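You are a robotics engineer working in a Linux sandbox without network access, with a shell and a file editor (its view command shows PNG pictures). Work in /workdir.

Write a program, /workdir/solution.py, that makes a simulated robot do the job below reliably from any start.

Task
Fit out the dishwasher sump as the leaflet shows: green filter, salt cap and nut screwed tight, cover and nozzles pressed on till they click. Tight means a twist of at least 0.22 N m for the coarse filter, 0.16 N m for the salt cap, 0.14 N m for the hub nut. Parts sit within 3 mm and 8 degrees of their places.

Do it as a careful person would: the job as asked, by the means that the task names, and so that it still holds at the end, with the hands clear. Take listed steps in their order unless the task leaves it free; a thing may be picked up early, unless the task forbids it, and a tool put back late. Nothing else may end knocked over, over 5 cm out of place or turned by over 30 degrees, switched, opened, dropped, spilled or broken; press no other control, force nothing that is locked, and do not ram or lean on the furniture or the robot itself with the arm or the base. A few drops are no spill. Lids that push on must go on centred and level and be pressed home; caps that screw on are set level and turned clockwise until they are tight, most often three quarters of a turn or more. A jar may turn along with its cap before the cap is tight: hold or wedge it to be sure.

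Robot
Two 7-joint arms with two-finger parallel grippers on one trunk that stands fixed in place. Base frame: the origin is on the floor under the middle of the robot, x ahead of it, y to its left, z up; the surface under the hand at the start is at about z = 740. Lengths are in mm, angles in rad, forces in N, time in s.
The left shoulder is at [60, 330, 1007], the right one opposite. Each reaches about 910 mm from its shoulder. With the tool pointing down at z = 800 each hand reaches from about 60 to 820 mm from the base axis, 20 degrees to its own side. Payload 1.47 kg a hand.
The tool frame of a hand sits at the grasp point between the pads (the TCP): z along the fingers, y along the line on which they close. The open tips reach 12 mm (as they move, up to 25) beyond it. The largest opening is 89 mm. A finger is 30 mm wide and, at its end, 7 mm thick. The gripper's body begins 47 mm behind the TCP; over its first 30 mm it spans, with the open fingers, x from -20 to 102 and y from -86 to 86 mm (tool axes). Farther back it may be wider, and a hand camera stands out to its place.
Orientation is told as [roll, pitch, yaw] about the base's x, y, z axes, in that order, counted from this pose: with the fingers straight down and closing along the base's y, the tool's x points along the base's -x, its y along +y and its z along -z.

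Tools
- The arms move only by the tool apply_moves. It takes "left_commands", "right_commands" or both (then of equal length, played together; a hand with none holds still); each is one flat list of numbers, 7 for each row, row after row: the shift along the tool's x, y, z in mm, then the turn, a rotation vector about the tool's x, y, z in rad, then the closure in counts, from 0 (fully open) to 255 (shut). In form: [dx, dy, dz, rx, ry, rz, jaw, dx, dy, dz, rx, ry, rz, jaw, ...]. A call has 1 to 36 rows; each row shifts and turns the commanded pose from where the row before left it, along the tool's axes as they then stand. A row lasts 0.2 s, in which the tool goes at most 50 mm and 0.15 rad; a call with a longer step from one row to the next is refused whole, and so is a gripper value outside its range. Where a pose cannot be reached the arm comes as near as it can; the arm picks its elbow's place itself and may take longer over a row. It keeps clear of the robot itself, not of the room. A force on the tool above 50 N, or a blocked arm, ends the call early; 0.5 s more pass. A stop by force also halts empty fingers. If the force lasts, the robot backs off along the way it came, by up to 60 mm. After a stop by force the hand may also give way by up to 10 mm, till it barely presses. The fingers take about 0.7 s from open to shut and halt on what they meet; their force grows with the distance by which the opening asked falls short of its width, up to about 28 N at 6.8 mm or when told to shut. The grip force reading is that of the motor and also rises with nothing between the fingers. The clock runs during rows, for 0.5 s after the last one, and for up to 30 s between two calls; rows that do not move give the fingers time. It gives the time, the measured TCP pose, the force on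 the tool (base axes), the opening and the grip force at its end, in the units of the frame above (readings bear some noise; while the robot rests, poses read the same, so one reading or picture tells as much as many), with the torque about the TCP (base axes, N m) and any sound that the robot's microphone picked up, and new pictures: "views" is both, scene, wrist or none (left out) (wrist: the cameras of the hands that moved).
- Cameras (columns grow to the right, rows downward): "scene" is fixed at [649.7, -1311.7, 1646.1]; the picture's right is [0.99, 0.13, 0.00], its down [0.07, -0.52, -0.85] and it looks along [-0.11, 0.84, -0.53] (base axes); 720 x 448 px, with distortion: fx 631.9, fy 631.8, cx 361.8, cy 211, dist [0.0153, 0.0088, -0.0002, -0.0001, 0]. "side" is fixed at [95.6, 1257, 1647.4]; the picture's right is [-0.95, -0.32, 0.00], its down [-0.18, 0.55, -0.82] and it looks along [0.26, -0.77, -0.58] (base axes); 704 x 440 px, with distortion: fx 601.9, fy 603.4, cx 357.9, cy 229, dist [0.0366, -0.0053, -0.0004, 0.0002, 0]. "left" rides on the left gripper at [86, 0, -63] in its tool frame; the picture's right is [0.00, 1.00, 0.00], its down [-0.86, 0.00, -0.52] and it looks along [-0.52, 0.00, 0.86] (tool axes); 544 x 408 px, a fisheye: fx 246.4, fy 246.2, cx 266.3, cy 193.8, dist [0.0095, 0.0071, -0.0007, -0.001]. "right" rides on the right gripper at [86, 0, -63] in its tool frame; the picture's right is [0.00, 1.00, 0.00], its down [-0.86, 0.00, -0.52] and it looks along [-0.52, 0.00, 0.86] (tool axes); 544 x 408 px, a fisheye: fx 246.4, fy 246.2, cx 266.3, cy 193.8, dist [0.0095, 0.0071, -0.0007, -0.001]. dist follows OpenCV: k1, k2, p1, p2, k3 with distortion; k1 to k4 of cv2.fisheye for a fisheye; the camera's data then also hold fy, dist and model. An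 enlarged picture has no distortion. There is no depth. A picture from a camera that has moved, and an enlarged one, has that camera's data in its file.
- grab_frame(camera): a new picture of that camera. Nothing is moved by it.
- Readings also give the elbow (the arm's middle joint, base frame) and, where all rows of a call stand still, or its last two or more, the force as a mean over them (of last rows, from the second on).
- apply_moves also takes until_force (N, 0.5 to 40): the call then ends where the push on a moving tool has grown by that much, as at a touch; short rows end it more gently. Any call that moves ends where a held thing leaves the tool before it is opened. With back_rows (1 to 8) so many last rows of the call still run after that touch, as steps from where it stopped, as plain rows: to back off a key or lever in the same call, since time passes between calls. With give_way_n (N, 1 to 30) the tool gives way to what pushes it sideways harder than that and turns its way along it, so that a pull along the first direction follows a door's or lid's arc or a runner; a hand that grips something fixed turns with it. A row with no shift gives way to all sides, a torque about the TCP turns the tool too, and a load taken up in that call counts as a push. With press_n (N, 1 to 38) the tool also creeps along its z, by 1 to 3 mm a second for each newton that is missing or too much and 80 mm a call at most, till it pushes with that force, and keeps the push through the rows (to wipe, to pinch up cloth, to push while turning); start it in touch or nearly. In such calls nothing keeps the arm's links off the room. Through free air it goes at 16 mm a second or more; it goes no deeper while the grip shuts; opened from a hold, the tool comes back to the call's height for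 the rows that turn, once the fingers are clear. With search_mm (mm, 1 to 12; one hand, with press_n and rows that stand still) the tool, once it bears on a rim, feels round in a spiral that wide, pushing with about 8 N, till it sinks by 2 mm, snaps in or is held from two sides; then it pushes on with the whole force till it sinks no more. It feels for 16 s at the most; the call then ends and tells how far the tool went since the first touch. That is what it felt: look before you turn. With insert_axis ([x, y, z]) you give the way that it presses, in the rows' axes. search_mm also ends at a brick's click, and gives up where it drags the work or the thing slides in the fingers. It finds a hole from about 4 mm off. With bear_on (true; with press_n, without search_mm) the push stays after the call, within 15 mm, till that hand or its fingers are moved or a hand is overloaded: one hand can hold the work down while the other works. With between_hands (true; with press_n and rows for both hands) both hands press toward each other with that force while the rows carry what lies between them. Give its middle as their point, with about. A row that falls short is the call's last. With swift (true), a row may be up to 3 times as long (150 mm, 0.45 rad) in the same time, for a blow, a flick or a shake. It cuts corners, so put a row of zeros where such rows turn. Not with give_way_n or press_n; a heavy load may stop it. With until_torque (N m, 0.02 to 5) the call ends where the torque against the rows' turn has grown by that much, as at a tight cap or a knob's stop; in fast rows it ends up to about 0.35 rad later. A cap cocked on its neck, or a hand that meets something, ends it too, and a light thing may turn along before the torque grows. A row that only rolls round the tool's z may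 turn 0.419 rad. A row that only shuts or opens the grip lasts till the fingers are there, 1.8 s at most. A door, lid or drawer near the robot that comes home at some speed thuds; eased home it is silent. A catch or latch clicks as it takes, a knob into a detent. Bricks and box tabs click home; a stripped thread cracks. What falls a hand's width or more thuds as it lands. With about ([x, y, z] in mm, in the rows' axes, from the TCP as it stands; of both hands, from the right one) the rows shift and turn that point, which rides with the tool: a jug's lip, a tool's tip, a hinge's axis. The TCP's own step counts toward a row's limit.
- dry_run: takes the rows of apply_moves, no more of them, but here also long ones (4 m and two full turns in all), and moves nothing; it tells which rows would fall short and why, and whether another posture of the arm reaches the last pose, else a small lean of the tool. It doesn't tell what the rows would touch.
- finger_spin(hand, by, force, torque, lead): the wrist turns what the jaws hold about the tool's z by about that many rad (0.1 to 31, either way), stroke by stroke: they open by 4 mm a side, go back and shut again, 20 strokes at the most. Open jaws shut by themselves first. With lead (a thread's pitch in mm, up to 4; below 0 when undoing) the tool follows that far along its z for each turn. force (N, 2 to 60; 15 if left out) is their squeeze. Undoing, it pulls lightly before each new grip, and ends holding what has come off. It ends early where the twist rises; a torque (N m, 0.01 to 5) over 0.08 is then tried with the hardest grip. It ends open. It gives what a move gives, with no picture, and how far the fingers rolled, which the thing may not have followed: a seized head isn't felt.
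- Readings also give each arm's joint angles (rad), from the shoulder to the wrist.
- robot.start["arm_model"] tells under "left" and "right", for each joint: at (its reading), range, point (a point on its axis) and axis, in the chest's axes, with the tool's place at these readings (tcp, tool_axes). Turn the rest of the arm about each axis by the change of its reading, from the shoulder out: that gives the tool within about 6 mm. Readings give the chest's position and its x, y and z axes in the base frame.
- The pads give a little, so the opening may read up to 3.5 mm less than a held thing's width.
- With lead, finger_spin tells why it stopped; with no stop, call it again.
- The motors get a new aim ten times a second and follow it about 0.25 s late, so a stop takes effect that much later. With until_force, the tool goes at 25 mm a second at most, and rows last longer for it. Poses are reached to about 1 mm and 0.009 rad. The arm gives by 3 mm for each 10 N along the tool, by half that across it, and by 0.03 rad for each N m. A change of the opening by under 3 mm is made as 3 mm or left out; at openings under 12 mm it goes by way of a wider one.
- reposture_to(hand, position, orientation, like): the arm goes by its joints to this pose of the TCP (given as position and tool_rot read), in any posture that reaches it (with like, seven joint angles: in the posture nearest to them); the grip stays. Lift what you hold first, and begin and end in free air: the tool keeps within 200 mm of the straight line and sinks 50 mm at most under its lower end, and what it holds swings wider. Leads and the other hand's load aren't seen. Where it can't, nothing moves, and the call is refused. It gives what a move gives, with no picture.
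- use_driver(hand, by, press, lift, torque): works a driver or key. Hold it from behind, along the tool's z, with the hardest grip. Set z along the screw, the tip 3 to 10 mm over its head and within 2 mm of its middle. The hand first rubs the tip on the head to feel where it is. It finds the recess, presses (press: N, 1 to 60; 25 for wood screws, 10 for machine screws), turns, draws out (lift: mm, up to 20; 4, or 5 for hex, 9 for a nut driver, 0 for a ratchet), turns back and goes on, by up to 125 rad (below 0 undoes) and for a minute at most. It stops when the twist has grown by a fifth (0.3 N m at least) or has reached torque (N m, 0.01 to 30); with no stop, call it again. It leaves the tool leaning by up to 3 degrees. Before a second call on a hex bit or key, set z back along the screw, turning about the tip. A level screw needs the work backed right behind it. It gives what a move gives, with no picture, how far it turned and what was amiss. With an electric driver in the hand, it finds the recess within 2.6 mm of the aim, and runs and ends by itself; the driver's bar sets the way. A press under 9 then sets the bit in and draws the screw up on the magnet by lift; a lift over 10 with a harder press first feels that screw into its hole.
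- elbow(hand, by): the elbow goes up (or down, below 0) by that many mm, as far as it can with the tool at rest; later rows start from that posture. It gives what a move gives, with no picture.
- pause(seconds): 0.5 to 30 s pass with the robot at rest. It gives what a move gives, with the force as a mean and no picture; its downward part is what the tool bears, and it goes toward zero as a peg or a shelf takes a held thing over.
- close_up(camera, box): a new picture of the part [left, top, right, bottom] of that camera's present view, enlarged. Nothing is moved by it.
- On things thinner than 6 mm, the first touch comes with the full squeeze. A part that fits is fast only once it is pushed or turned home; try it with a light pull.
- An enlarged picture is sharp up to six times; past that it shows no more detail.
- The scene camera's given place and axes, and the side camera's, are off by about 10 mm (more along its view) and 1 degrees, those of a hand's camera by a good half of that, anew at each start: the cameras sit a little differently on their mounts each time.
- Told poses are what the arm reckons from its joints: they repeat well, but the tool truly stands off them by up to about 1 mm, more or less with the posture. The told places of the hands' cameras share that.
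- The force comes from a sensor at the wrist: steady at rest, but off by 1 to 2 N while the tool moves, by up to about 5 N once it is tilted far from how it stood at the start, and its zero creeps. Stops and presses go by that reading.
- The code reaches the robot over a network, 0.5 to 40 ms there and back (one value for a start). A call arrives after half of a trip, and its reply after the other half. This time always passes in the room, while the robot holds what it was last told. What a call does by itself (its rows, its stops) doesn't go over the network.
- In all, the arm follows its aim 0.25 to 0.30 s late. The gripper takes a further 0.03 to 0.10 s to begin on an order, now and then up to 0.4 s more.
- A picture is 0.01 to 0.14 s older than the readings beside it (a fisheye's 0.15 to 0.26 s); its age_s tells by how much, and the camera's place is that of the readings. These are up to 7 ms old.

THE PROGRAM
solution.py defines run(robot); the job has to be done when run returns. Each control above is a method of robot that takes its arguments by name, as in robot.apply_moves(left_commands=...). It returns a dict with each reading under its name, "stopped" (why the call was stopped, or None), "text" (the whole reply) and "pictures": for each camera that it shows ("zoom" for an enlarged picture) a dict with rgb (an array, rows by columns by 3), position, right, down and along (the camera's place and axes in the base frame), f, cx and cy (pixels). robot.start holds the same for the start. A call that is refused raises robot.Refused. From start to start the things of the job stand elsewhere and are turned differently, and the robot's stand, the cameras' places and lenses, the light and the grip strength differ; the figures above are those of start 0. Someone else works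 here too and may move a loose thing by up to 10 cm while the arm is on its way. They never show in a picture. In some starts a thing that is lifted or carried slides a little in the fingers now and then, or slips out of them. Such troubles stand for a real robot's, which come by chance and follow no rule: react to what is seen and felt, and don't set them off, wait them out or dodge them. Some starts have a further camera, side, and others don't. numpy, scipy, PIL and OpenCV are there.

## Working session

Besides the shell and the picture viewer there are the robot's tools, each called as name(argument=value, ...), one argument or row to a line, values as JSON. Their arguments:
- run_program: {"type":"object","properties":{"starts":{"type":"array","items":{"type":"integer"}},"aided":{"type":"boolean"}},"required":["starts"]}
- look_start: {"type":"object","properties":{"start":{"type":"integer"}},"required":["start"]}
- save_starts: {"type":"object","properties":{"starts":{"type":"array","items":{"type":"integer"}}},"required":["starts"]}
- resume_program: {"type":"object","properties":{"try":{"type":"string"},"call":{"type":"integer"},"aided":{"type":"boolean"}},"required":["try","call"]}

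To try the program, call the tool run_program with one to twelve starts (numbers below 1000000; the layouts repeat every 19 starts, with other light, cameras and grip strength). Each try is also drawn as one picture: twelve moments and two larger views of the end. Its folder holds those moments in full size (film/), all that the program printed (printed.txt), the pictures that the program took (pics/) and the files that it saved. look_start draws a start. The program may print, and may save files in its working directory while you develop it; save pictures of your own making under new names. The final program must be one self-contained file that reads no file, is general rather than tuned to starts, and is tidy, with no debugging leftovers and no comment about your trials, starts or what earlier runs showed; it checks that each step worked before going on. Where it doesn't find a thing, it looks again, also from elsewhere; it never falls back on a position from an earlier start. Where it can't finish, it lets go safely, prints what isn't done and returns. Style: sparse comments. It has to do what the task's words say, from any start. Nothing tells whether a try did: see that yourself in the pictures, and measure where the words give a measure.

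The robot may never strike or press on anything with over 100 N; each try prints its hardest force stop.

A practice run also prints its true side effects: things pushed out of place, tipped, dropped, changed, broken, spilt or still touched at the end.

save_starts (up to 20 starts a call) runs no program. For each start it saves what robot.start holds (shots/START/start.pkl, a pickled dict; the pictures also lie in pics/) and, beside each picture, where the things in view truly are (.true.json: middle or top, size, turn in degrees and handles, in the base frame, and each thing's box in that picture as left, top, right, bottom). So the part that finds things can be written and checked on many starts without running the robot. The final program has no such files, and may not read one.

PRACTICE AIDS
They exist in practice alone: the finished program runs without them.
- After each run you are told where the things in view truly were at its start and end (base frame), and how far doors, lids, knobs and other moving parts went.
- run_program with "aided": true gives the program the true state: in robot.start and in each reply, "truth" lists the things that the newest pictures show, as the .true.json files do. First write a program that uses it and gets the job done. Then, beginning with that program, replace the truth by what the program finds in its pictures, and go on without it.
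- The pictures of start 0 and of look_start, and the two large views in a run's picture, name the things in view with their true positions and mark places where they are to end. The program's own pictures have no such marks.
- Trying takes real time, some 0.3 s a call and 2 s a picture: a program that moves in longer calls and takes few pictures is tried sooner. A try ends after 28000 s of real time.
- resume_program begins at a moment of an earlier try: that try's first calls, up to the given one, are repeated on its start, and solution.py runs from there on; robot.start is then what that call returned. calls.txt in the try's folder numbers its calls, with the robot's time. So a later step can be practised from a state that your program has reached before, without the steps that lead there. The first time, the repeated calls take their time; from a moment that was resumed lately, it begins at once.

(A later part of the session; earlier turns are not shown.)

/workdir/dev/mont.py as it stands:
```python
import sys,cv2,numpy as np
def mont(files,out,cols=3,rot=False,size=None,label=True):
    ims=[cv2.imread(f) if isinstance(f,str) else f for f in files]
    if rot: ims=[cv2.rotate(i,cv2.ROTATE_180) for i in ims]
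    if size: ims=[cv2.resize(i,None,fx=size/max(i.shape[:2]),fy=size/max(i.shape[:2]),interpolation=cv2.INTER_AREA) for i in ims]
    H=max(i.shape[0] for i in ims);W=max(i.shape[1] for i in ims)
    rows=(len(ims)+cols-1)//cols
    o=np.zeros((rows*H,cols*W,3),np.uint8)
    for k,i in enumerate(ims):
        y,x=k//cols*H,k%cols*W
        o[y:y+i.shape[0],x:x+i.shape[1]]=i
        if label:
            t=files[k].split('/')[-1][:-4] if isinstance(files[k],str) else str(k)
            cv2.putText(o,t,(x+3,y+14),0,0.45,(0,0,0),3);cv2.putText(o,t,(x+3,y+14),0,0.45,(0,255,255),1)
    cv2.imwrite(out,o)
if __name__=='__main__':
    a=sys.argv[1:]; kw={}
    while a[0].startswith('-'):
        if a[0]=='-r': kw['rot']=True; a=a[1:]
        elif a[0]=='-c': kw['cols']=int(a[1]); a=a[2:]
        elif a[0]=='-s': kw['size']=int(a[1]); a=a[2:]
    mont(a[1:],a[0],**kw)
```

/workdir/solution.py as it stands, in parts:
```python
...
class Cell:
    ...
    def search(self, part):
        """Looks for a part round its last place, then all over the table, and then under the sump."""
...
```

View /workdir/runs/078_start227/film.png

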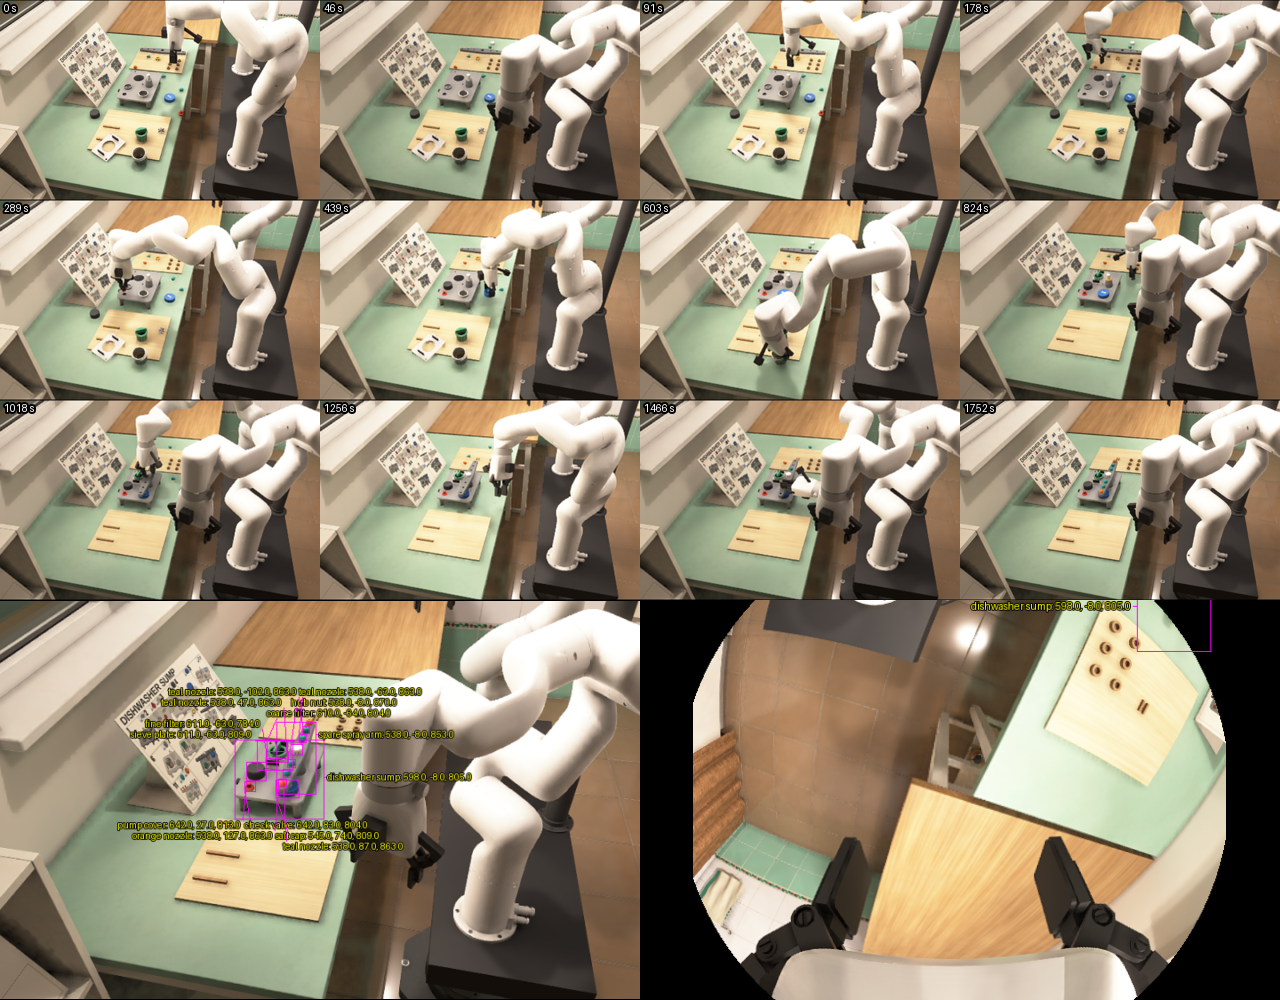

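```bash
cd /workdir; grep -n "no free way" -B32 -A6 solution.py | head -120; awk 'NR>1{ } {print}' runs/078_start227/calls.txt | cut -c1-150 | sed -n '1,3p'; python3 - <<'E'
import re
L=open('/workdir/runs/078_start227/calls.txt').read().splitlines()
prev=None
for l in L:
    m=re.search(r'([\d.]+) ?s',l)
    if not m: continue
    t=float(m.group(1))
    if prev is not None and t-prev>14: print(round(t-prev,1), l[:160])
    prev=t
E
```

```text
1242-            costs += sum(4 * (np.abs(joints - posture).max(1) < 0.25) for posture in hand.shunned)
1243-            for stance, posture, room, cost in zip(free, joints, slack, np.where(fine & (slack > 0.1), costs, np.inf)):
1244-                stance.joints, stance.slack, stance.cost = posture, room, stance.cost + cost
1245-
1246-    def choose(self, hand, terrain, stances, limit=np.inf):
1247-        """The cheapest stance that the hand can take, or None."""
1248-        stances, best = sorted(stances, key=lambda stance: stance.cost), None
1249-        for first in range(0, len(stances), 36):
1250-            batch = [stance for stance in stances[first:first + 36] if stance.cost < limit]
1251-            self.rate(hand, terrain, batch)
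1252-            for stance in batch:
1253-                if stance.cost < limit:
1254-                    best, limit = stance, stance.cost
1255-        return best
1256-
1257-    def cross(self, hand, goal, joints):
1258-        """Goes up, over and down to the goal, no higher than it must."""
1259-        terrain, chain = self.terrain(hand.load), hand.chain
1260-        fingers, body = gripper_points(round(hand.width))
1261-        points = np.r_[fingers[::5], body, hand.hold.tool.local(hand.load.kind.shape.points[::3]) if hand.load else body[:0]]
1262-        for level in np.arange(min(hand.aim.p[2], goal.p[2]), 1200, 25):
1263-            (start, first), (end, last) = hand.raised(hand.aim, hand.joints, level), hand.raised(goal, joints, level)
1264-            stops = chain.stops(first, last)
1265-            path = np.concatenate([np.linspace(a, b, 24) for a, b in zip([first] + stops, stops)])
1266-            if terrain.gap(chain.carry(path, points), 15).min() > 16 and terrain.gap(chain.limbs(path), 50).min() > 50:
1267-                if start is not hand.aim:
1268-                    hand.go(hand.aim + min(30, start.p[2] - hand.aim.p[2]) * Z, start)
1269-                with contextlib.suppress(Refusal):
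1270-                    hand.glide(end, last)
1271-                    if end is not goal:
1272-                        hand.go(goal + min(30, end.p[2] - goal.p[2]) * Z, goal, pace=30)
1273-                    return
1274:        raise Refusal(f"no free way was found for the {hand.side} hand")
1275-
1276-    def park(self, hand):
1277-        if norm(hand.aim.p - hand.home.p) > 20:
1278-            self.cross(hand, hand.home, hand.chain.postures([hand.home])[0])
1279-
1280-    def travel(self, hand, goal, joints):
1 1.1 s apply_moves
2 2.4 s reposture_to
3 4.2 s reposture_to
31.1 109 178.3 s reposture_to
```

run_program(
  starts=[230,231,232,233,234,235,236,237],
)

```text
start 230: the program ran to its end; ended at 1607 s after 1286 calls; force stops 0; side effects: none; picture: runs/079_start230/film.png
truly, at the start (base frame, mm): dishwasher sump middle [502.0, 75.0, 805.0], turned -95.0 degrees; pump impeller middle [325.0, 299.0, 754.0], turned 98.0 degrees; check valve middle [519.0, 244.0, 751.0], turned -120.0 degrees; sieve plate middle [656.0, 440.0, 761.0], turned -40.0 degrees; fine filter middle [437.0, 527.0, 778.0], turned 109.0 degrees; bearing ring middle [527.0, -281.0, 757.0], turned -92.0 degrees; spare spray arm middle [585.0, -438.0, 753.0], turned 169.0 degrees; pump cover middle [655.0, 287.0, 760.0], turned -167.0 degrees; coarse filter middle [483.0, 396.0, 778.0], turned -93.0 degrees; salt cap middle [357.0, 437.0, 757.0], turned -37.0 degrees; hub nut middle [346.0, 25.0, 748.0], turned 36.0 degrees; orange nozzle middle [577.0, -104.0, 749.0], turned -76.0 degrees; teal nozzle middle [319.0, -375.0, 749.0], turned 102.0 degrees; teal nozzle middle [505.0, -209.0, 757.0], turned -102.0 degrees; teal nozzle middle [595.0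, -304.0, 757.0], turned -7.0 degrees; teal nozzle middle [585.0, -221.0, 757.0], turned -125.0 degrees
truly, at the end (base frame, mm): dishwasher sump middle [502.0, 76.0, 805.0], turned -95.0 degrees; pump impeller middle [456.0, 43.0, 810.0], turned 56.0 degrees; check valve middle [452.0, -13.0, 804.0], turned -150.0 degrees; sieve plate middle [494.0, 132.0, 809.0], turned -95.0 degrees; fine filter middle [493.0, 131.0, 784.0], turned 56.0 degrees; bearing ring middle [561.0, 70.0, 842.0], turned -58.0 degrees; spare spray arm middle [562.0, 70.0, 853.0], turned -95.0 degrees; pump cover middle [456.0, 43.0, 813.0], turned 164.0 degrees; coarse filter middle [493.0, 131.0, 804.0], turned -96.0 degrees; salt cap middle [549.0, -10.0, 809.0], turned 131.0 degrees; hub nut middle [561.0, 71.0, 870.0], turned -119.0 degrees; orange nozzle middle [573.0, 205.0, 863.0], turned 161.0 degrees; teal nozzle middle [554.0, -24.0, 863.0], turned 92.0 degrees; teal nozzle middle [566.0, 125.0, 863.0], turned 170.0 degrees; teal nozzle middle [569.0, 165.0, 863.0], turned 157.0 degrees; teal nozzle middle [557.0, 16.0, 863.0], turned -157.0 degrees
The salt cap is tight at 0.25 N m.
The coarse filter is tight at 0.46 N m.
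The hub nut is tight at 0.24 N m.

start 231: the program ran to its end; ended at 1679 s after 1336 calls; force stops 0; side effects: none; picture: runs/079_start231/film.png
truly, at the start (base frame, mm): dishwasher sump middle [480.0, 80.0, 805.0], turned -89.0 degrees; pump impeller middle [312.0, 81.0, 750.0], turned 27.0 degrees; check valve middle [264.0, 424.0, 751.0], turned 103.0 degrees; sieve plate middle [555.0, 519.0, 757.0], turned 163.0 degrees; fine filter middle [423.0, 530.0, 774.0], turned 32.0 degrees; bearing ring middle [460.0, -255.0, 757.0], turned -90.0 degrees; spare spray arm middle [455.0, -412.0, 755.0], turned -42.0 degrees; pump cover middle [312.0, 294.0, 760.0], turned 70.0 degrees; coarse filter middle [481.0, 332.0, 778.0], turned -167.0 degrees; salt cap middle [308.0, 182.0, 749.0], turned -163.0 degrees; hub nut middle [466.0, -95.0, 748.0], turned -76.0 degrees; orange nozzle middle [315.0, -136.0, 757.0], turned -107.0 degrees; teal nozzle middle [282.0, -33.0, 749.0], turned 29.0 degrees; teal nozzle middle [592.0, -49.0, 749.0], turned 86.0 degrees; teal nozzle middle [315.0, 18.0, 749.0], turned -29.0 degrees; teal nozzle middle [509.0, -224.0, 757.0], turned -168.0 degrees
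truly, at the end (base frame, mm): dishwasher sump middle [480.0, 80.0, 805.0], turned -89.0 degrees; pump impeller middle [438.0, 44.0, 810.0], turned 31.0 degrees; check valve middle [438.0, -12.0, 804.0], turned 135.0 degrees; sieve plate middle [466.0, 135.0, 809.0], turned 91.0 degrees; fine filter middle [466.0, 134.0, 784.0], turned -36.0 degrees; bearing ring middle [540.0, 81.0, 842.0], turned -61.0 degrees; spare spray arm middle [540.0, 81.0, 853.0], turned 90.0 degrees; pump cover middle [438.0, 43.0, 813.0], turned 47.0 degrees; coarse filter middle [467.0, 135.0, 804.0], turned -89.0 degrees; salt cap middle [536.0, -1.0, 809.0], turned -7.0 degrees; hub nut middle [540.0, 81.0, 870.0], turned -84.0 degrees; orange nozzle middle [541.0, -54.0, 863.0], turned -135.0 degrees; teal nozzle middle [540.0, 136.0, 863.0], turned 164.0 degrees; teal nozzle middle [540.0, 26.0, 863.0], turned 41.0 degrees; teal nozzle middle [540.0, 175.0, 864.0], turned 87.0 degrees; teal nozzle middle [541.0, -14.0, 863.0], turned -166.0 degrees
Setback: the fingers met something beside the salt cap.
The salt cap is tight at 0.26 N m.
The coarse filter is tight at 0.47 N m.
The hub nut is tight at 0.31 N m.

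start 232: the program ran to its end; ended at 1650 s after 1327 calls; force stops 0; side effects: none; picture: runs/079_start232/film.png
truly, at the start (base frame, mm): dishwasher sump middle [648.0, -87.0, 805.0], turned 177.0 degrees; pump impeller middle [439.0, 283.0, 755.0], turned -3.0 degrees; check valve middle [468.0, -29.0, 754.0], turned -166.0 degrees; sieve plate middle [713.0, 146.0, 761.0], turned -13.0 degrees; fine filter middle [573.0, 345.0, 778.0], turned 39.0 degrees; bearing ring middle [630.0, -395.0, 757.0], turned -90.0 degrees; spare spray arm middle [619.0, -485.0, 756.0], turned 0.0 degrees; pump cover middle [439.0, 64.0, 752.0], turned -15.0 degrees; coarse filter middle [598.0, 220.0, 778.0], turned 70.0 degrees; salt cap middle [695.0, 352.0, 754.0], turned 46.0 degrees; hub nut middle [475.0, -576.0, 748.0], turned 154.0 degrees; orange nozzle middle [444.0, -237.0, 749.0], turned 27.0 degrees; teal nozzle middle [441.0, -100.0, 749.0], turned 92.0 degrees; teal nozzle middle [654.0, -279.0, 757.0], turned -154.0 degrees; teal nozzle middle [483.0, -74.0, 749.0], turned -167.0 degrees; teal nozzle middle [413.0, -145.0, 749.0], turned -10.0 degrees
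truly, at the end (base frame, mm): dishwasher sump middle [648.0, -87.0, 805.0], turned 176.0 degrees; pump impeller middle [615.0, -42.0, 810.0], turned -49.0 degrees; check valve middle [559.0, -39.0, 804.0], turned -170.0 degrees; sieve plate middle [703.0, -77.0, 809.0], turned -3.0 degrees; fine filter middle [703.0, -78.0, 784.0], turned -16.0 degrees; bearing ring middle [644.0, -147.0, 842.0], turned -64.0 degrees; spare spray arm middle [644.0, -147.0, 853.0], turned -4.0 degrees; pump cover middle [615.0, -42.0, 813.0], turned -20.0 degrees; coarse filter middle [704.0, -78.0, 804.0], turned 175.0 degrees; salt cap middle [563.0, -136.0, 809.0], turned 180.0 degrees; hub nut middle [644.0, -147.0, 870.0], turned 31.0 degrees; orange nozzle middle [778.0, -157.0, 863.0], turned -111.0 degrees; teal nozzle middle [739.0, -154.0, 863.0], turned -108.0 degrees; teal nozzle middle [589.0, -143.0, 863.0], turned -70.0 degrees; teal nozzle middle [699.0, -151.0, 863.0], turned -104.0 degrees; teal nozzle middle [549.0, -140.0, 863.0], turned -103.0 degrees
The salt cap is tight at 0.27 N m.
The coarse filter is tight at 0.57 N m.
The hub nut is tight at 0.22 N m.

start 233: the program ran to its end; ended at 1708 s after 1335 calls; force stops 0; side effects: none; picture: runs/079_start233/film.png
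truly, at the start (base frame, mm): dishwasher sump middle [398.0, -78.0, 805.0], turned -90.0 degrees; pump impeller middle [576.0, -69.0, 750.0], turned 153.0 degrees; check valve middle [468.0, -235.0, 754.0], turned 6.0 degrees; sieve plate middle [582.0, 318.0, 759.0], turned 35.0 degrees; fine filter middle [419.0, 428.0, 770.0], turned 2.0 degrees; bearing ring middle [417.0, -443.0, 757.0], turned -89.0 degrees; spare spray arm middle [395.0, -612.0, 753.0], turned -166.0 degrees; pump cover middle [296.0, 165.0, 760.0], turned 19.0 degrees; coarse filter middle [354.0, 244.0, 778.0], turned -20.0 degrees; salt cap middle [263.0, 361.0, 757.0], turned 174.0 degrees; hub nut middle [258.0, -308.0, 753.0], turned 127.0 degrees; orange nozzle middle [244.0, -201.0, 749.0], turned 161.0 degrees; teal nozzle middle [212.0, -366.0, 749.0], turned 141.0 degrees; teal nozzle middle [417.0, -520.0, 757.0], turned 48.0 degrees; teal nozzle middle [361.0, -246.0, 749.0], turned -1.0 degrees; teal nozzle middle [267.0, -102.0, 749.0], turned 8.0 degrees
truly, at the end (base frame, mm): dishwasher sump middle [399.0, -78.0, 805.0], turned -90.0 degrees; pump impeller middle [356.0, -114.0, 810.0], turned 159.0 degrees; check valve middle [356.0, -171.0, 804.0], turned 21.0 degrees; sieve plate middle [385.0, -24.0, 809.0], turned -90.0 degrees; fine filter middle [385.0, -24.0, 784.0], turned -61.0 degrees; bearing ring middle [459.0, -78.0, 842.0], turned -41.0 degrees; spare spray arm middle [459.0, -77.0, 853.0], turned -90.0 degrees; pump cover middle [356.0, -115.0, 813.0], turned -24.0 degrees; coarse filter middle [385.0, -23.0, 804.0], turned 90.0 degrees; salt cap middle [453.0, -160.0, 809.0], turned -58.0 degrees; hub nut middle [459.0, -78.0, 870.0], turned -38.0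 degrees; orange nozzle middle [458.0, 57.0, 863.0], turned 98.0 degrees; teal nozzle middle [458.0, 18.0, 863.0], turned 29.0 degrees; teal nozzle middle [459.0, -172.0, 863.0], turned 3.0 degrees; teal nozzle middle [459.0, -132.0, 863.0], turned 154.0 degrees; teal nozzle middle [458.0, -22.0, 863.0], turned 172.0 degrees
The salt cap is tight at 0.28 N m.
The coarse filter is tight at 0.43 N m.
The hub nut is tight at 0.23 N m.

start 234: the program ran to its end; ended at 1809 s after 1399 calls; force stops 0; side effects: none; picture: runs/079_start234/film.png
truly, at the start (base frame, mm): dishwasher sump middle [440.0, -11.0, 805.0], turned 85.0 degrees; pump impeller middle [471.0, 487.0, 756.0], turned 67.0 degrees; check valve middle [361.0, 217.0, 762.0], turned 139.0 degrees; sieve plate middle [492.0, 381.0, 764.0], turned -87.0 degrees; fine filter middle [288.0, 180.0, 774.0], turned 97.0 degrees; bearing ring middle [427.0, -297.0, 757.0], turned -89.0 degrees; spare spray arm middle [373.0, -450.0, 755.0], turned 142.0 degrees; pump cover middle [267.0, 67.0, 752.0], turned -143.0 degrees; coarse filter middle [381.0, 376.0, 778.0], turned -53.0 degrees; salt cap middle [240.0, 284.0, 757.0], turned 134.0 degrees; hub nut middle [253.0, -5.0, 748.0], turned -72.0 degrees; orange nozzle middle [383.0, -237.0, 757.0], turned -110.0 degrees; teal nozzle middle [314.0, -303.0, 757.0], turned 48.0 degrees; teal nozzle middle [263.0, -251.0, 757.0], turned 159.0 degrees; teal nozzle middle [479.0, -255.0, 757.0], turned -118.0 degrees; teal nozzle middle [520.0, -206.0, 757.0], turned 162.0 degrees
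truly, at the end (base frame, mm): dishwasher sump middle [440.0, -11.0, 805.0], turned 85.0 degrees; pump impeller middle [486.0, 22.0, 810.0], turned -19.0 degrees; check valve middle [491.0, 77.0, 804.0], turned 126.0 degrees; sieve plate middle [449.0, -67.0, 809.0], turned 85.0 degrees; fine filter middle [449.0, -67.0, 784.0], turned 93.0 degrees; bearing ring middle [380.0, -6.0, 842.0], turned -51.0 degrees; spare spray arm middle [381.0, -6.0, 853.0], turned -95.0 degrees; pump cover middle [486.0, 22.0, 813.0], turned -131.0 degrees; coarse filter middle [449.0, -67.0, 804.0], turned 84.0 degrees; salt cap middle [393.0, 75.0, 809.0], turned -10.0 degrees; hub nut middle [380.0, -6.0, 870.0], turned 101.0 degrees; orange nozzle middle [392.0, 128.0, 863.0], turned -74.0 degrees; teal nozzle middle [389.0, 88.0, 863.0], turned 1.0 degrees; teal nozzle middle [372.0, -100.0, 863.0], turned 143.0 degrees; teal nozzle middle [385.0, 49.0, 863.0], turned 160.0 degrees; teal nozzle middle [376.0, -61.0, 863.0], turned -169.0 degrees
The salt cap is tight at 0.25 N m.
Setback: the coarse filter slipped from the fingers.
The coarse filter is tight at 0.60 N m.
The hub nut is tight at 0.24 N m.

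start 235: the program ran to its end; ended at 1759 s after 1372 calls; force stops 0; side effects: none; picture: runs/079_start235/film.png
truly, at the start (base frame, mm): dishwasher sump middle [606.0, 50.0, 805.0], turned 91.0 degrees; pump impeller middle [595.0, 298.0, 758.0], turned -17.0 degrees; check valve middle [664.0, 232.0, 754.0], turned 5.0 degrees; sieve plate middle [705.0, 449.0, 764.0], turned 76.0 degrees; fine filter middle [538.0, 539.0, 778.0], turned -95.0 degrees; bearing ring middle [610.0, -255.0, 757.0], turned -90.0 degrees; spare spray arm middle [671.0, -345.0, 756.0], turned -6.0 degrees; pump cover middle [440.0, 449.0, 758.0], turned -34.0 degrees; coarse filter middle [587.0, 404.0, 778.0], turned -96.0 degrees; salt cap middle [520.0, 336.0, 757.0], turned 83.0 degrees; hub nut middle [743.0, 118.0, 748.0], turned -84.0 degrees; orange nozzle middle [571.0, -439.0, 749.0], turned 123.0 degrees; teal nozzle middle [608.0, -151.0, 757.0], turned 148.0 degrees; teal nozzle middle [744.0, -109.0, 749.0], turned -14.0 degrees; teal nozzle middle [523.0, -412.0, 749.0], turned 103.0 degrees; teal nozzle middle [403.0, -272.0, 749.0], turned -180.0 degrees
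truly, at the end (base frame, mm): dishwasher sump middle [606.0, 51.0, 805.0], turned 91.0 degrees; pump impeller middle [648.0, 88.0, 810.0], turned -34.0 degrees; check valve middle [647.0, 143.0, 804.0], turned -4.0 degrees; sieve plate middle [620.0, -4.0, 809.0], turned -89.0 degrees; fine filter middle [620.0, -5.0, 784.0], turned -149.0 degrees; bearing ring middle [546.0, 49.0, 842.0], turned -62.0 degrees; spare spray arm middle [546.0, 49.0, 853.0], turned 91.0 degrees; pump cover middle [648.0, 87.0, 813.0], turned -92.0 degrees; coarse filter middle [620.0, -4.0, 804.0], turned -89.0 degrees; salt cap middle [550.0, 132.0, 809.0], turned -87.0 degrees; hub nut middle [546.0, 49.0, 870.0], turned -37.0 degrees; orange nozzle middle [543.0, 184.0, 863.0], turned 175.0 degrees; teal nozzle middle [545.0, 104.0, 863.0], turned 141.0 degrees; teal nozzle middle [547.0, -6.0, 863.0], turned 175.0 degrees; teal nozzle middle [548.0, -46.0, 863.0], turned 177.0 degrees; teal nozzle middle [544.0, 144.0, 863.0], turned 162.0 degrees
The salt cap is tight at 0.24 N m.
The coarse filter is tight at 0.50 N m.
The hub nut is tight at 0.23 N m.

start 236: the program ran to its end; ended at 1646 s after 1294 calls; force stops 0; side effects: none; picture: runs/079_start236/film.png
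truly, at the start (base frame, mm): dishwasher sump middle [470.0, 61.0, 805.0], turned -30.0 degrees; pump impeller middle [464.0, 265.0, 758.0], turned 159.0 degrees; check valve middle [278.0, 89.0, 754.0], turned -99.0 degrees; sieve plate middle [656.0, 372.0, 754.0], turned 54.0 degrees; fine filter middle [393.0, 577.0, 770.0], turned -76.0 degrees; bearing ring middle [463.0, -274.0, 757.0], turned -87.0 degrees; spare spray arm middle [442.0, -405.0, 756.0], turned -7.0 degrees; pump cover middle [281.0, 257.0, 757.0], turned -165.0 degrees; coarse filter middle [430.0, 375.0, 778.0], turned -90.0 degrees; salt cap middle [306.0, 480.0, 757.0], turned -166.0 degrees; hub nut middle [492.0, -164.0, 756.0], turned 153.0 degrees; orange nozzle middle [367.0, -142.0, 749.0], turned 178.0 degrees; teal nozzle middle [258.0, -183.0, 749.0], turned 26.0 degrees; teal nozzle middle [343.0, -227.0, 757.0], turned -162.0 degrees; teal nozzle middle [264.0, -257.0, 749.0], turned 123.0 degrees; teal nozzle middle [257.0, -39.0, 749.0], turned -32.0 degrees
truly, at the end (base frame, mm): dishwasher sump middle [470.0, 61.0, 805.0], turned -29.0 degrees; pump impeller middle [480.0, 6.0, 810.0], turned 133.0 degrees; check valve middle [528.0, -22.0, 804.0], turned -89.0 degrees; sieve plate middle [416.0, 77.0, 809.0], turned -29.0 degrees; fine filter middle [416.0, 76.0, 784.0], turned -177.0 degrees; bearing ring middle [499.0, 114.0, 842.0], turned -54.0 degrees; spare spray arm middle [499.0, 114.0, 853.0], turned -29.0 degrees; pump cover middle [480.0, 6.0, 813.0], turned 155.0 degrees; coarse filter middle [416.0, 77.0, 804.0], turned 150.0 degrees; salt cap middle [568.0, 68.0, 809.0], turned -34.0 degrees; hub nut middle [499.0, 113.0, 870.0], turned -2.0 degrees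; orange nozzle middle [381.0, 179.0, 863.0], turned -154.0 degrees; teal nozzle middle [416.0, 159.0, 863.0], turned -141.0 degrees; teal nozzle middle [451.0, 140.0, 863.0], turned -46.0 degrees; teal nozzle middle [582.0, 68.0, 863.0], turned 70.0 degrees; teal nozzle middle [547.0, 87.0, 863.0], turned 52.0 degrees
The salt cap is tight at 0.30 N m.
Setback: the sieve plate slipped from the fingers.
The coarse filter is tight at 0.47 N m.
The hub nut is tight at 0.40 N m.

start 237: the program ran to its end; ended at 1648 s after 1342 calls; force stops 0; side effects: none; picture: runs/079_start237/film.png
truly, at the start (base frame, mm): dishwasher sump middle [527.0, 148.0, 805.0], turned -91.0 degrees; pump impeller middle [631.0, 321.0, 758.0], turned -99.0 degrees; check valve middle [469.0, 315.0, 762.0], turned -139.0 degrees; sieve plate middle [677.0, 499.0, 757.0], turned -97.0 degrees; fine filter middle [475.0, 576.0, 776.0], turned 67.0 degrees; bearing ring middle [525.0, -200.0, 757.0], turned -90.0 degrees; spare spray arm middle [602.0, -411.0, 748.0], turned 169.0 degrees; pump cover middle [380.0, 366.0, 760.0], turned -145.0 degrees; coarse filter middle [443.0, 452.0, 778.0], turned -94.0 degrees; salt cap middle [353.0, 479.0, 757.0], turned 119.0 degrees; hub nut middle [431.0, -24.0, 748.0], turned 24.0 degrees; orange nozzle middle [342.0, -202.0, 749.0], turned 179.0 degrees; teal nozzle middle [367.0, 65.0, 749.0], turned 112.0 degrees; teal nozzle middle [365.0, 28.0, 749.0], turned -92.0 degrees; teal nozzle middle [488.0, -156.0, 757.0], turned -171.0 degrees; teal nozzle middle [448.0, -265.0, 757.0], turned -157.0 degrees
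truly, at the end (base frame, mm): dishwasher sump middle [528.0, 148.0, 805.0], turned -91.0 degrees; pump impeller middle [484.0, 114.0, 810.0], turned -126.0 degrees; check valve middle [483.0, 58.0, 804.0], turned -167.0 degrees; sieve plate middle [516.0, 204.0, 809.0], turned 89.0 degrees; fine filter middle [516.0, 203.0, 784.0], turned 9.0 degrees; bearing ring middle [588.0, 146.0, 842.0], turned -59.0 degrees; spare spray arm middle [588.0, 147.0, 853.0], turned -91.0 degrees; pump cover middle [484.0, 113.0, 813.0], turned 161.0 degrees; coarse filter middle [516.0, 204.0, 804.0], turned -94.0 degrees; salt cap middle [580.0, 65.0, 809.0], turned -105.0 degrees; hub nut middle [588.0, 147.0, 870.0], turned -124.0 degrees; orange nozzle middle [591.0, 282.0, 863.0], turned 101.0 degrees; teal nozzle middle [589.0, 202.0, 863.0], turned 177.0 degrees; teal nozzle middle [586.0, 92.0, 863.0], turned -142.0 degrees; teal nozzle middle [585.0, 52.0, 863.0], turned -127.0 degrees; teal nozzle middle [590.0, 242.0, 863.0], turned 140.0 degrees
Setback: the pump cover is no longer where it was.
The salt cap is tight at 0.26 N m.
The coarse filter is tight at 0.67 N m.
The hub nut is tight at 0.24 N m.
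```

```bash
cd /workdir; for s in 228 229; do ls runs/078_start$s/pics | grep png | tail -4 | tr '\n' ' '; echo; done; for s in 230 231 232 233 234 235 236 237; do ls runs/079_start$s/pics | grep png | sort -n | tail -4 | tr '\n' ' '; echo; done; tail -22 runs/079_start237/calls.txt; grep -n "def inspect" -A45 solution.py | head -90; sed -n '/^def run/,$p' solution.py
```

```text
949_zoom.png 988_zoom.png 994_zoom.png 999_zoom.png 
963_zoom.png 969_zoom.png 970_zoom.png 973_zoom.png 
1327_zoom.png 1330_zoom.png 1342_zoom.png 1345_zoom.png 
1345_zoom.png 1388_zoom.png 1395_zoom.png 1398_zoom.png 
1336_zoom.png 1382_zoom.png 1385_zoom.png 1388_zoom.png 
1378_zoom.png 1381_zoom.png 1393_zoom.png 1397_zoom.png 
1442_zoom.png 1445_zoom.png 1457_zoom.png 1461_zoom.png 
1415_zoom.png 1418_zoom.png 1430_zoom.png 1433_zoom.png 
1299_zoom.png 1345_zoom.png 1351_zoom.png 1354_zoom.png 
1385_zoom.png 1388_zoom.png 1400_zoom.png 1403_zoom.png 
1321 1620.0 s pause
1322 1620.0 s close_up
1323 1622.8 s reposture_to
1324 1624.0 s pause
1325 1624.0 s close_up
1326 1626.2 s apply_moves
1327 1627.2 s reposture_to
1328 1628.1 s apply_moves
1329 1630.3 s apply_moves
1330 1631.5 s apply_moves
1331 1632.2 s apply_moves
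1332 1633.2 s apply_moves
1333 1634.3 s apply_moves
1334 1635.5 s apply_moves
1335 1636.7 s reposture_to
1336 1637.8 s pause
1337 1637.8 s close_up
1338 1640.7 s reposture_to
1339 1641.8 s pause
1340 1641.8 s close_up
1341 1645.4 s reposture_to
1342 1648.3 s reposture_to
1875:    def inspect(self, part, play):
1876-        """Makes sure that a part sits level on its place, at most `play` above it. If not, it counts as loose again."""
1877-        kind, base, radius, views = part.kind, part.base, part.kind.shape.radius, []
1878-        hand = min(self.hands, key=lambda hand: norm(hand.aim.p - part.centre))
1879-        for _ in range(2):
1880-            seen = [unit(part.centre - view.camera.p) for view in views]
1881-            self.go_see(hand, part.centre, 145 + 1.1 * radius, lambda tool, ray: sum(unlike(ray, other) for other in seen), part)
1882-            if kind in NOZZLES:
1883-                self.sight_arm([self.look(hand, part.centre, 60, base, part)], 0.3)
1884-            else:
1885-                self.sight_sump(hand, part.centre)
1886-            if part.fast and kind.clicks:
1887-                return
1888-            views.append(self.look(hand, part.centre, radius + 20, part))
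1889-            seat = base.pose @ Pose([*part.place.p[:2], kind.seat[2]], part.place.R)
1890-            spins = np.arange(0, TAU / kind.folds, 0.3) if kind is IMPELLER else [0]
1891-            pose, agreement = max((fit(kind.shape, seat.spun(a) + rise * Z, views, (2,) + FINE, doubt((0.6, 0.6, 3), (0.05, 0.05, 0.2)))
1892-                                   for a in spins for rise in np.arange(0, play, 3)), key=lambda each: each[1])
1893-            off = seat.local(pose.p)
1894-            if agreement > SEEN and norm(off[:2]) < 2.2 and -3 < off[2] < play and angle(pose.axis, seat.axis) < 0.08:
1895-                part.put(seat.spun(pose.yaw - seat.yaw) + max(off[2], 0) * Z, base)
1896-                return
1897-        part.put(part.pose, base if part.fast else None)
1898-        raise Setback(f"the {kind.name} does not sit on its place")
1899-
1900-    def either(self, terrain, holds, *poses):
1901-        """The best stance in which either hand takes a thing at the first of these poses, and can go on to the last."""
1902-        options = []
1903-        for hand in self.hands:
1904-            first, last = ([hold.on(pose, lead=STANDOFF * Z) for hold in holds] for pose in (poses[0], poses[-1]))
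1905-            self.rate(hand, terrain, first + last)
1906-            options += [(a.cost + b.cost, a) for a, b in zip(first, last)
1907-                        if a.cost + b.cost < np.inf and hand.chain.slack(hand.chain.near([b.tool], a.joints))[0] > 0.1]
1908-        if not options:
1909-            raise Setback("neither hand reaches the work")
1910-        return min(options, key=lambda each: each[0])[1]
1911-
1912-    def press_home(self, part):
1913-        """Pushes a part that sits on its place down with the shut fingers till it clicks."""
1914-        holds = [Stance(pinch(0, part.kind.height * Z, tool_down(yaw), 0, 0), 0) for yaw in np.arange(12) * TAU / 12]
1915-        stance = self.either(self.terrain(part), holds, Pose(part.pose.p))
1916-        hand = stance.hand
1917-        hand.set_jaws(0)
1918-        self.travel(hand, stance.tool + stance.lead, stance.joints)
1919-        hand.go(stance.tool + 8 * Z, pace=10)
1920-        hand.tare()
def run(robot):
    job, left = Job(robot), list(STEPS)
    try:
        job.persist(job.get_bearings, attempts=3)
        while left:
            job.do(left[0])
            left.pop(0)
        job.persist(job.turn_arm, 0, 0.012)
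    except Setback as setback:
        print(f"Gave up: {setback}. Not done: {', '.join(kind.name for kind in left) or 'lining up the spray arm'}.")
    try:
        job.persist(job.retire, attempts=3)
    except Setback:
        print("The hands could not be drawn back.")
```

```bash
cd /workdir; F=""; for d in runs/078_start228 runs/078_start229 runs/079_start23{0,1,2,3,4,5,6,7}; do F="$F $d/pics/$(ls $d/pics | grep png | sort -n | tail -1)"; done; echo $F; ./py dev/mont.py -c 4 -s 380 /tmp/last_ten.png $F
```

```text
runs/078_start228/pics/1356_zoom.png runs/078_start229/pics/1382_zoom.png runs/079_start230/pics/1345_zoom.png runs/079_start231/pics/1398_zoom.png runs/079_start232/pics/1388_zoom.png runs/079_start233/pics/1397_zoom.png runs/079_start234/pics/1461_zoom.png runs/079_start235/pics/1433_zoom.png runs/079_start236/pics/1354_zoom.png runs/079_start237/pics/1403_zoom.png
```

View /tmp/last_ten.png

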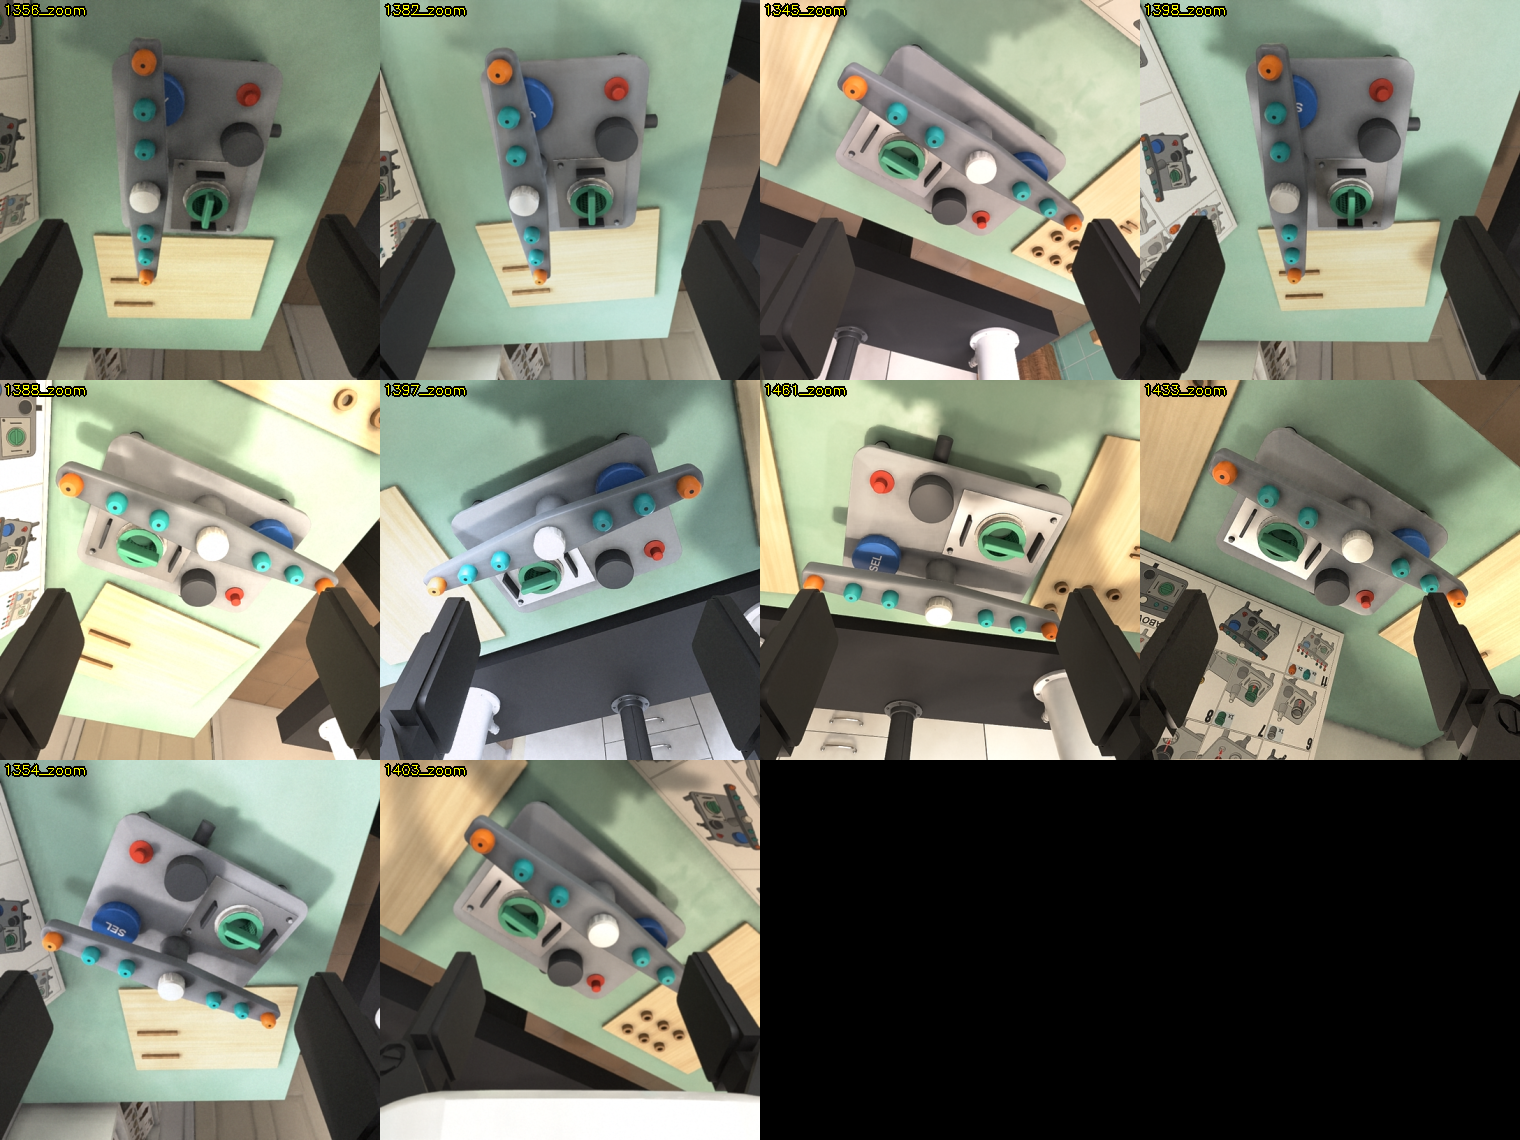

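```bash
cd /workdir; ./py dev/mont.py -c 3 -s 420 /tmp/s237.png runs/079_start237/pics/1400_zoom.png runs/079_start237/pics/1388_zoom.png runs/079_start237/pics/1385_zoom.png; grep -n "slipped from the fingers" -B12 -A3 solution.py | head -90; for s in 234 236; do echo == $s; grep -n -i "stop\|left the\|thud\|slip" runs/079_start$s/calls.txt | head; done
```

```text
== 234
== 236
```

View /tmp/s237.png

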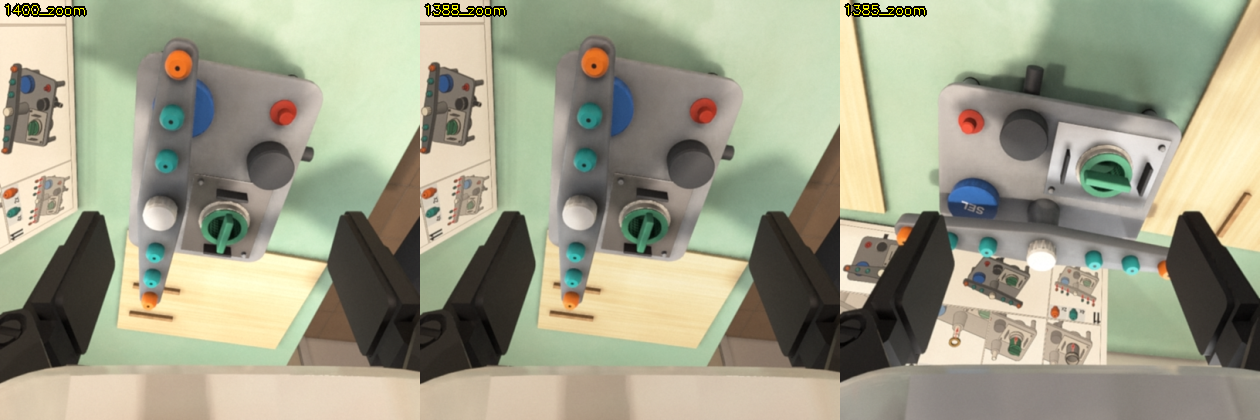

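```bash
cd /workdir; cmp solution.py runs/079_start237/solution.py && cmp solution.py runs/077_start213/solution.py && echo "identical to the tested file"; grep -nE "open\(|pickle|json|imwrite|np\.load|np\.save|truth|import os|\.save\(" solution.py; grep -n "^import\|^from" solution.py; grep -c "#" solution.py; for s in 213 214 215 216 217 218 219 220; do grep -H "Setback\|Gave" runs/077_start$s/printed.txt; done; grep -H "Setback\|Gave" runs/07[89]_start*/printed.txt; cat runs/07[789]_start*/printed.txt | awk '/tight/{k=$2" "$3; v=$7; if(!(k in m)||v<m[k])m[k]=v} END{for(k in m)print k, "min", m[k]}'
```

```text
identical to the tested file
1:import collections
2:import contextlib
3:import copy
4:import functools
5:import itertools
7:import cv2
8:import numpy as np
9:from scipy import ndimage
10:from scipy.spatial.transform import Rotation
12
runs/077_start215/printed.txt:Setback: the teal nozzle slipped from the fingers.
runs/077_start216/printed.txt:Setback: the check valve slipped from the fingers.
runs/077_start217/printed.txt:Setback: the spray arm was not seen.
runs/077_start218/printed.txt:Setback: the sieve plate slipped from the fingers.
runs/077_start219/printed.txt:Setback: the fine filter slipped in the fingers.
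runs/077_start220/printed.txt:Setback: the check valve slipped from the fingers.
runs/078_start227/printed.txt:Setback: no free way was found for the right hand.
runs/079_start231/printed.txt:Setback: the fingers met something beside the salt cap.
runs/079_start234/printed.txt:Setback: the coarse filter slipped from the fingers.
runs/079_start236/printed.txt:Setback: the sieve plate slipped from the fingers.
runs/079_start237/printed.txt:Setback: the pump cover is no longer where it was.
hub nut min 0.22
salt cap min 0.22
coarse filter min 0.41
```

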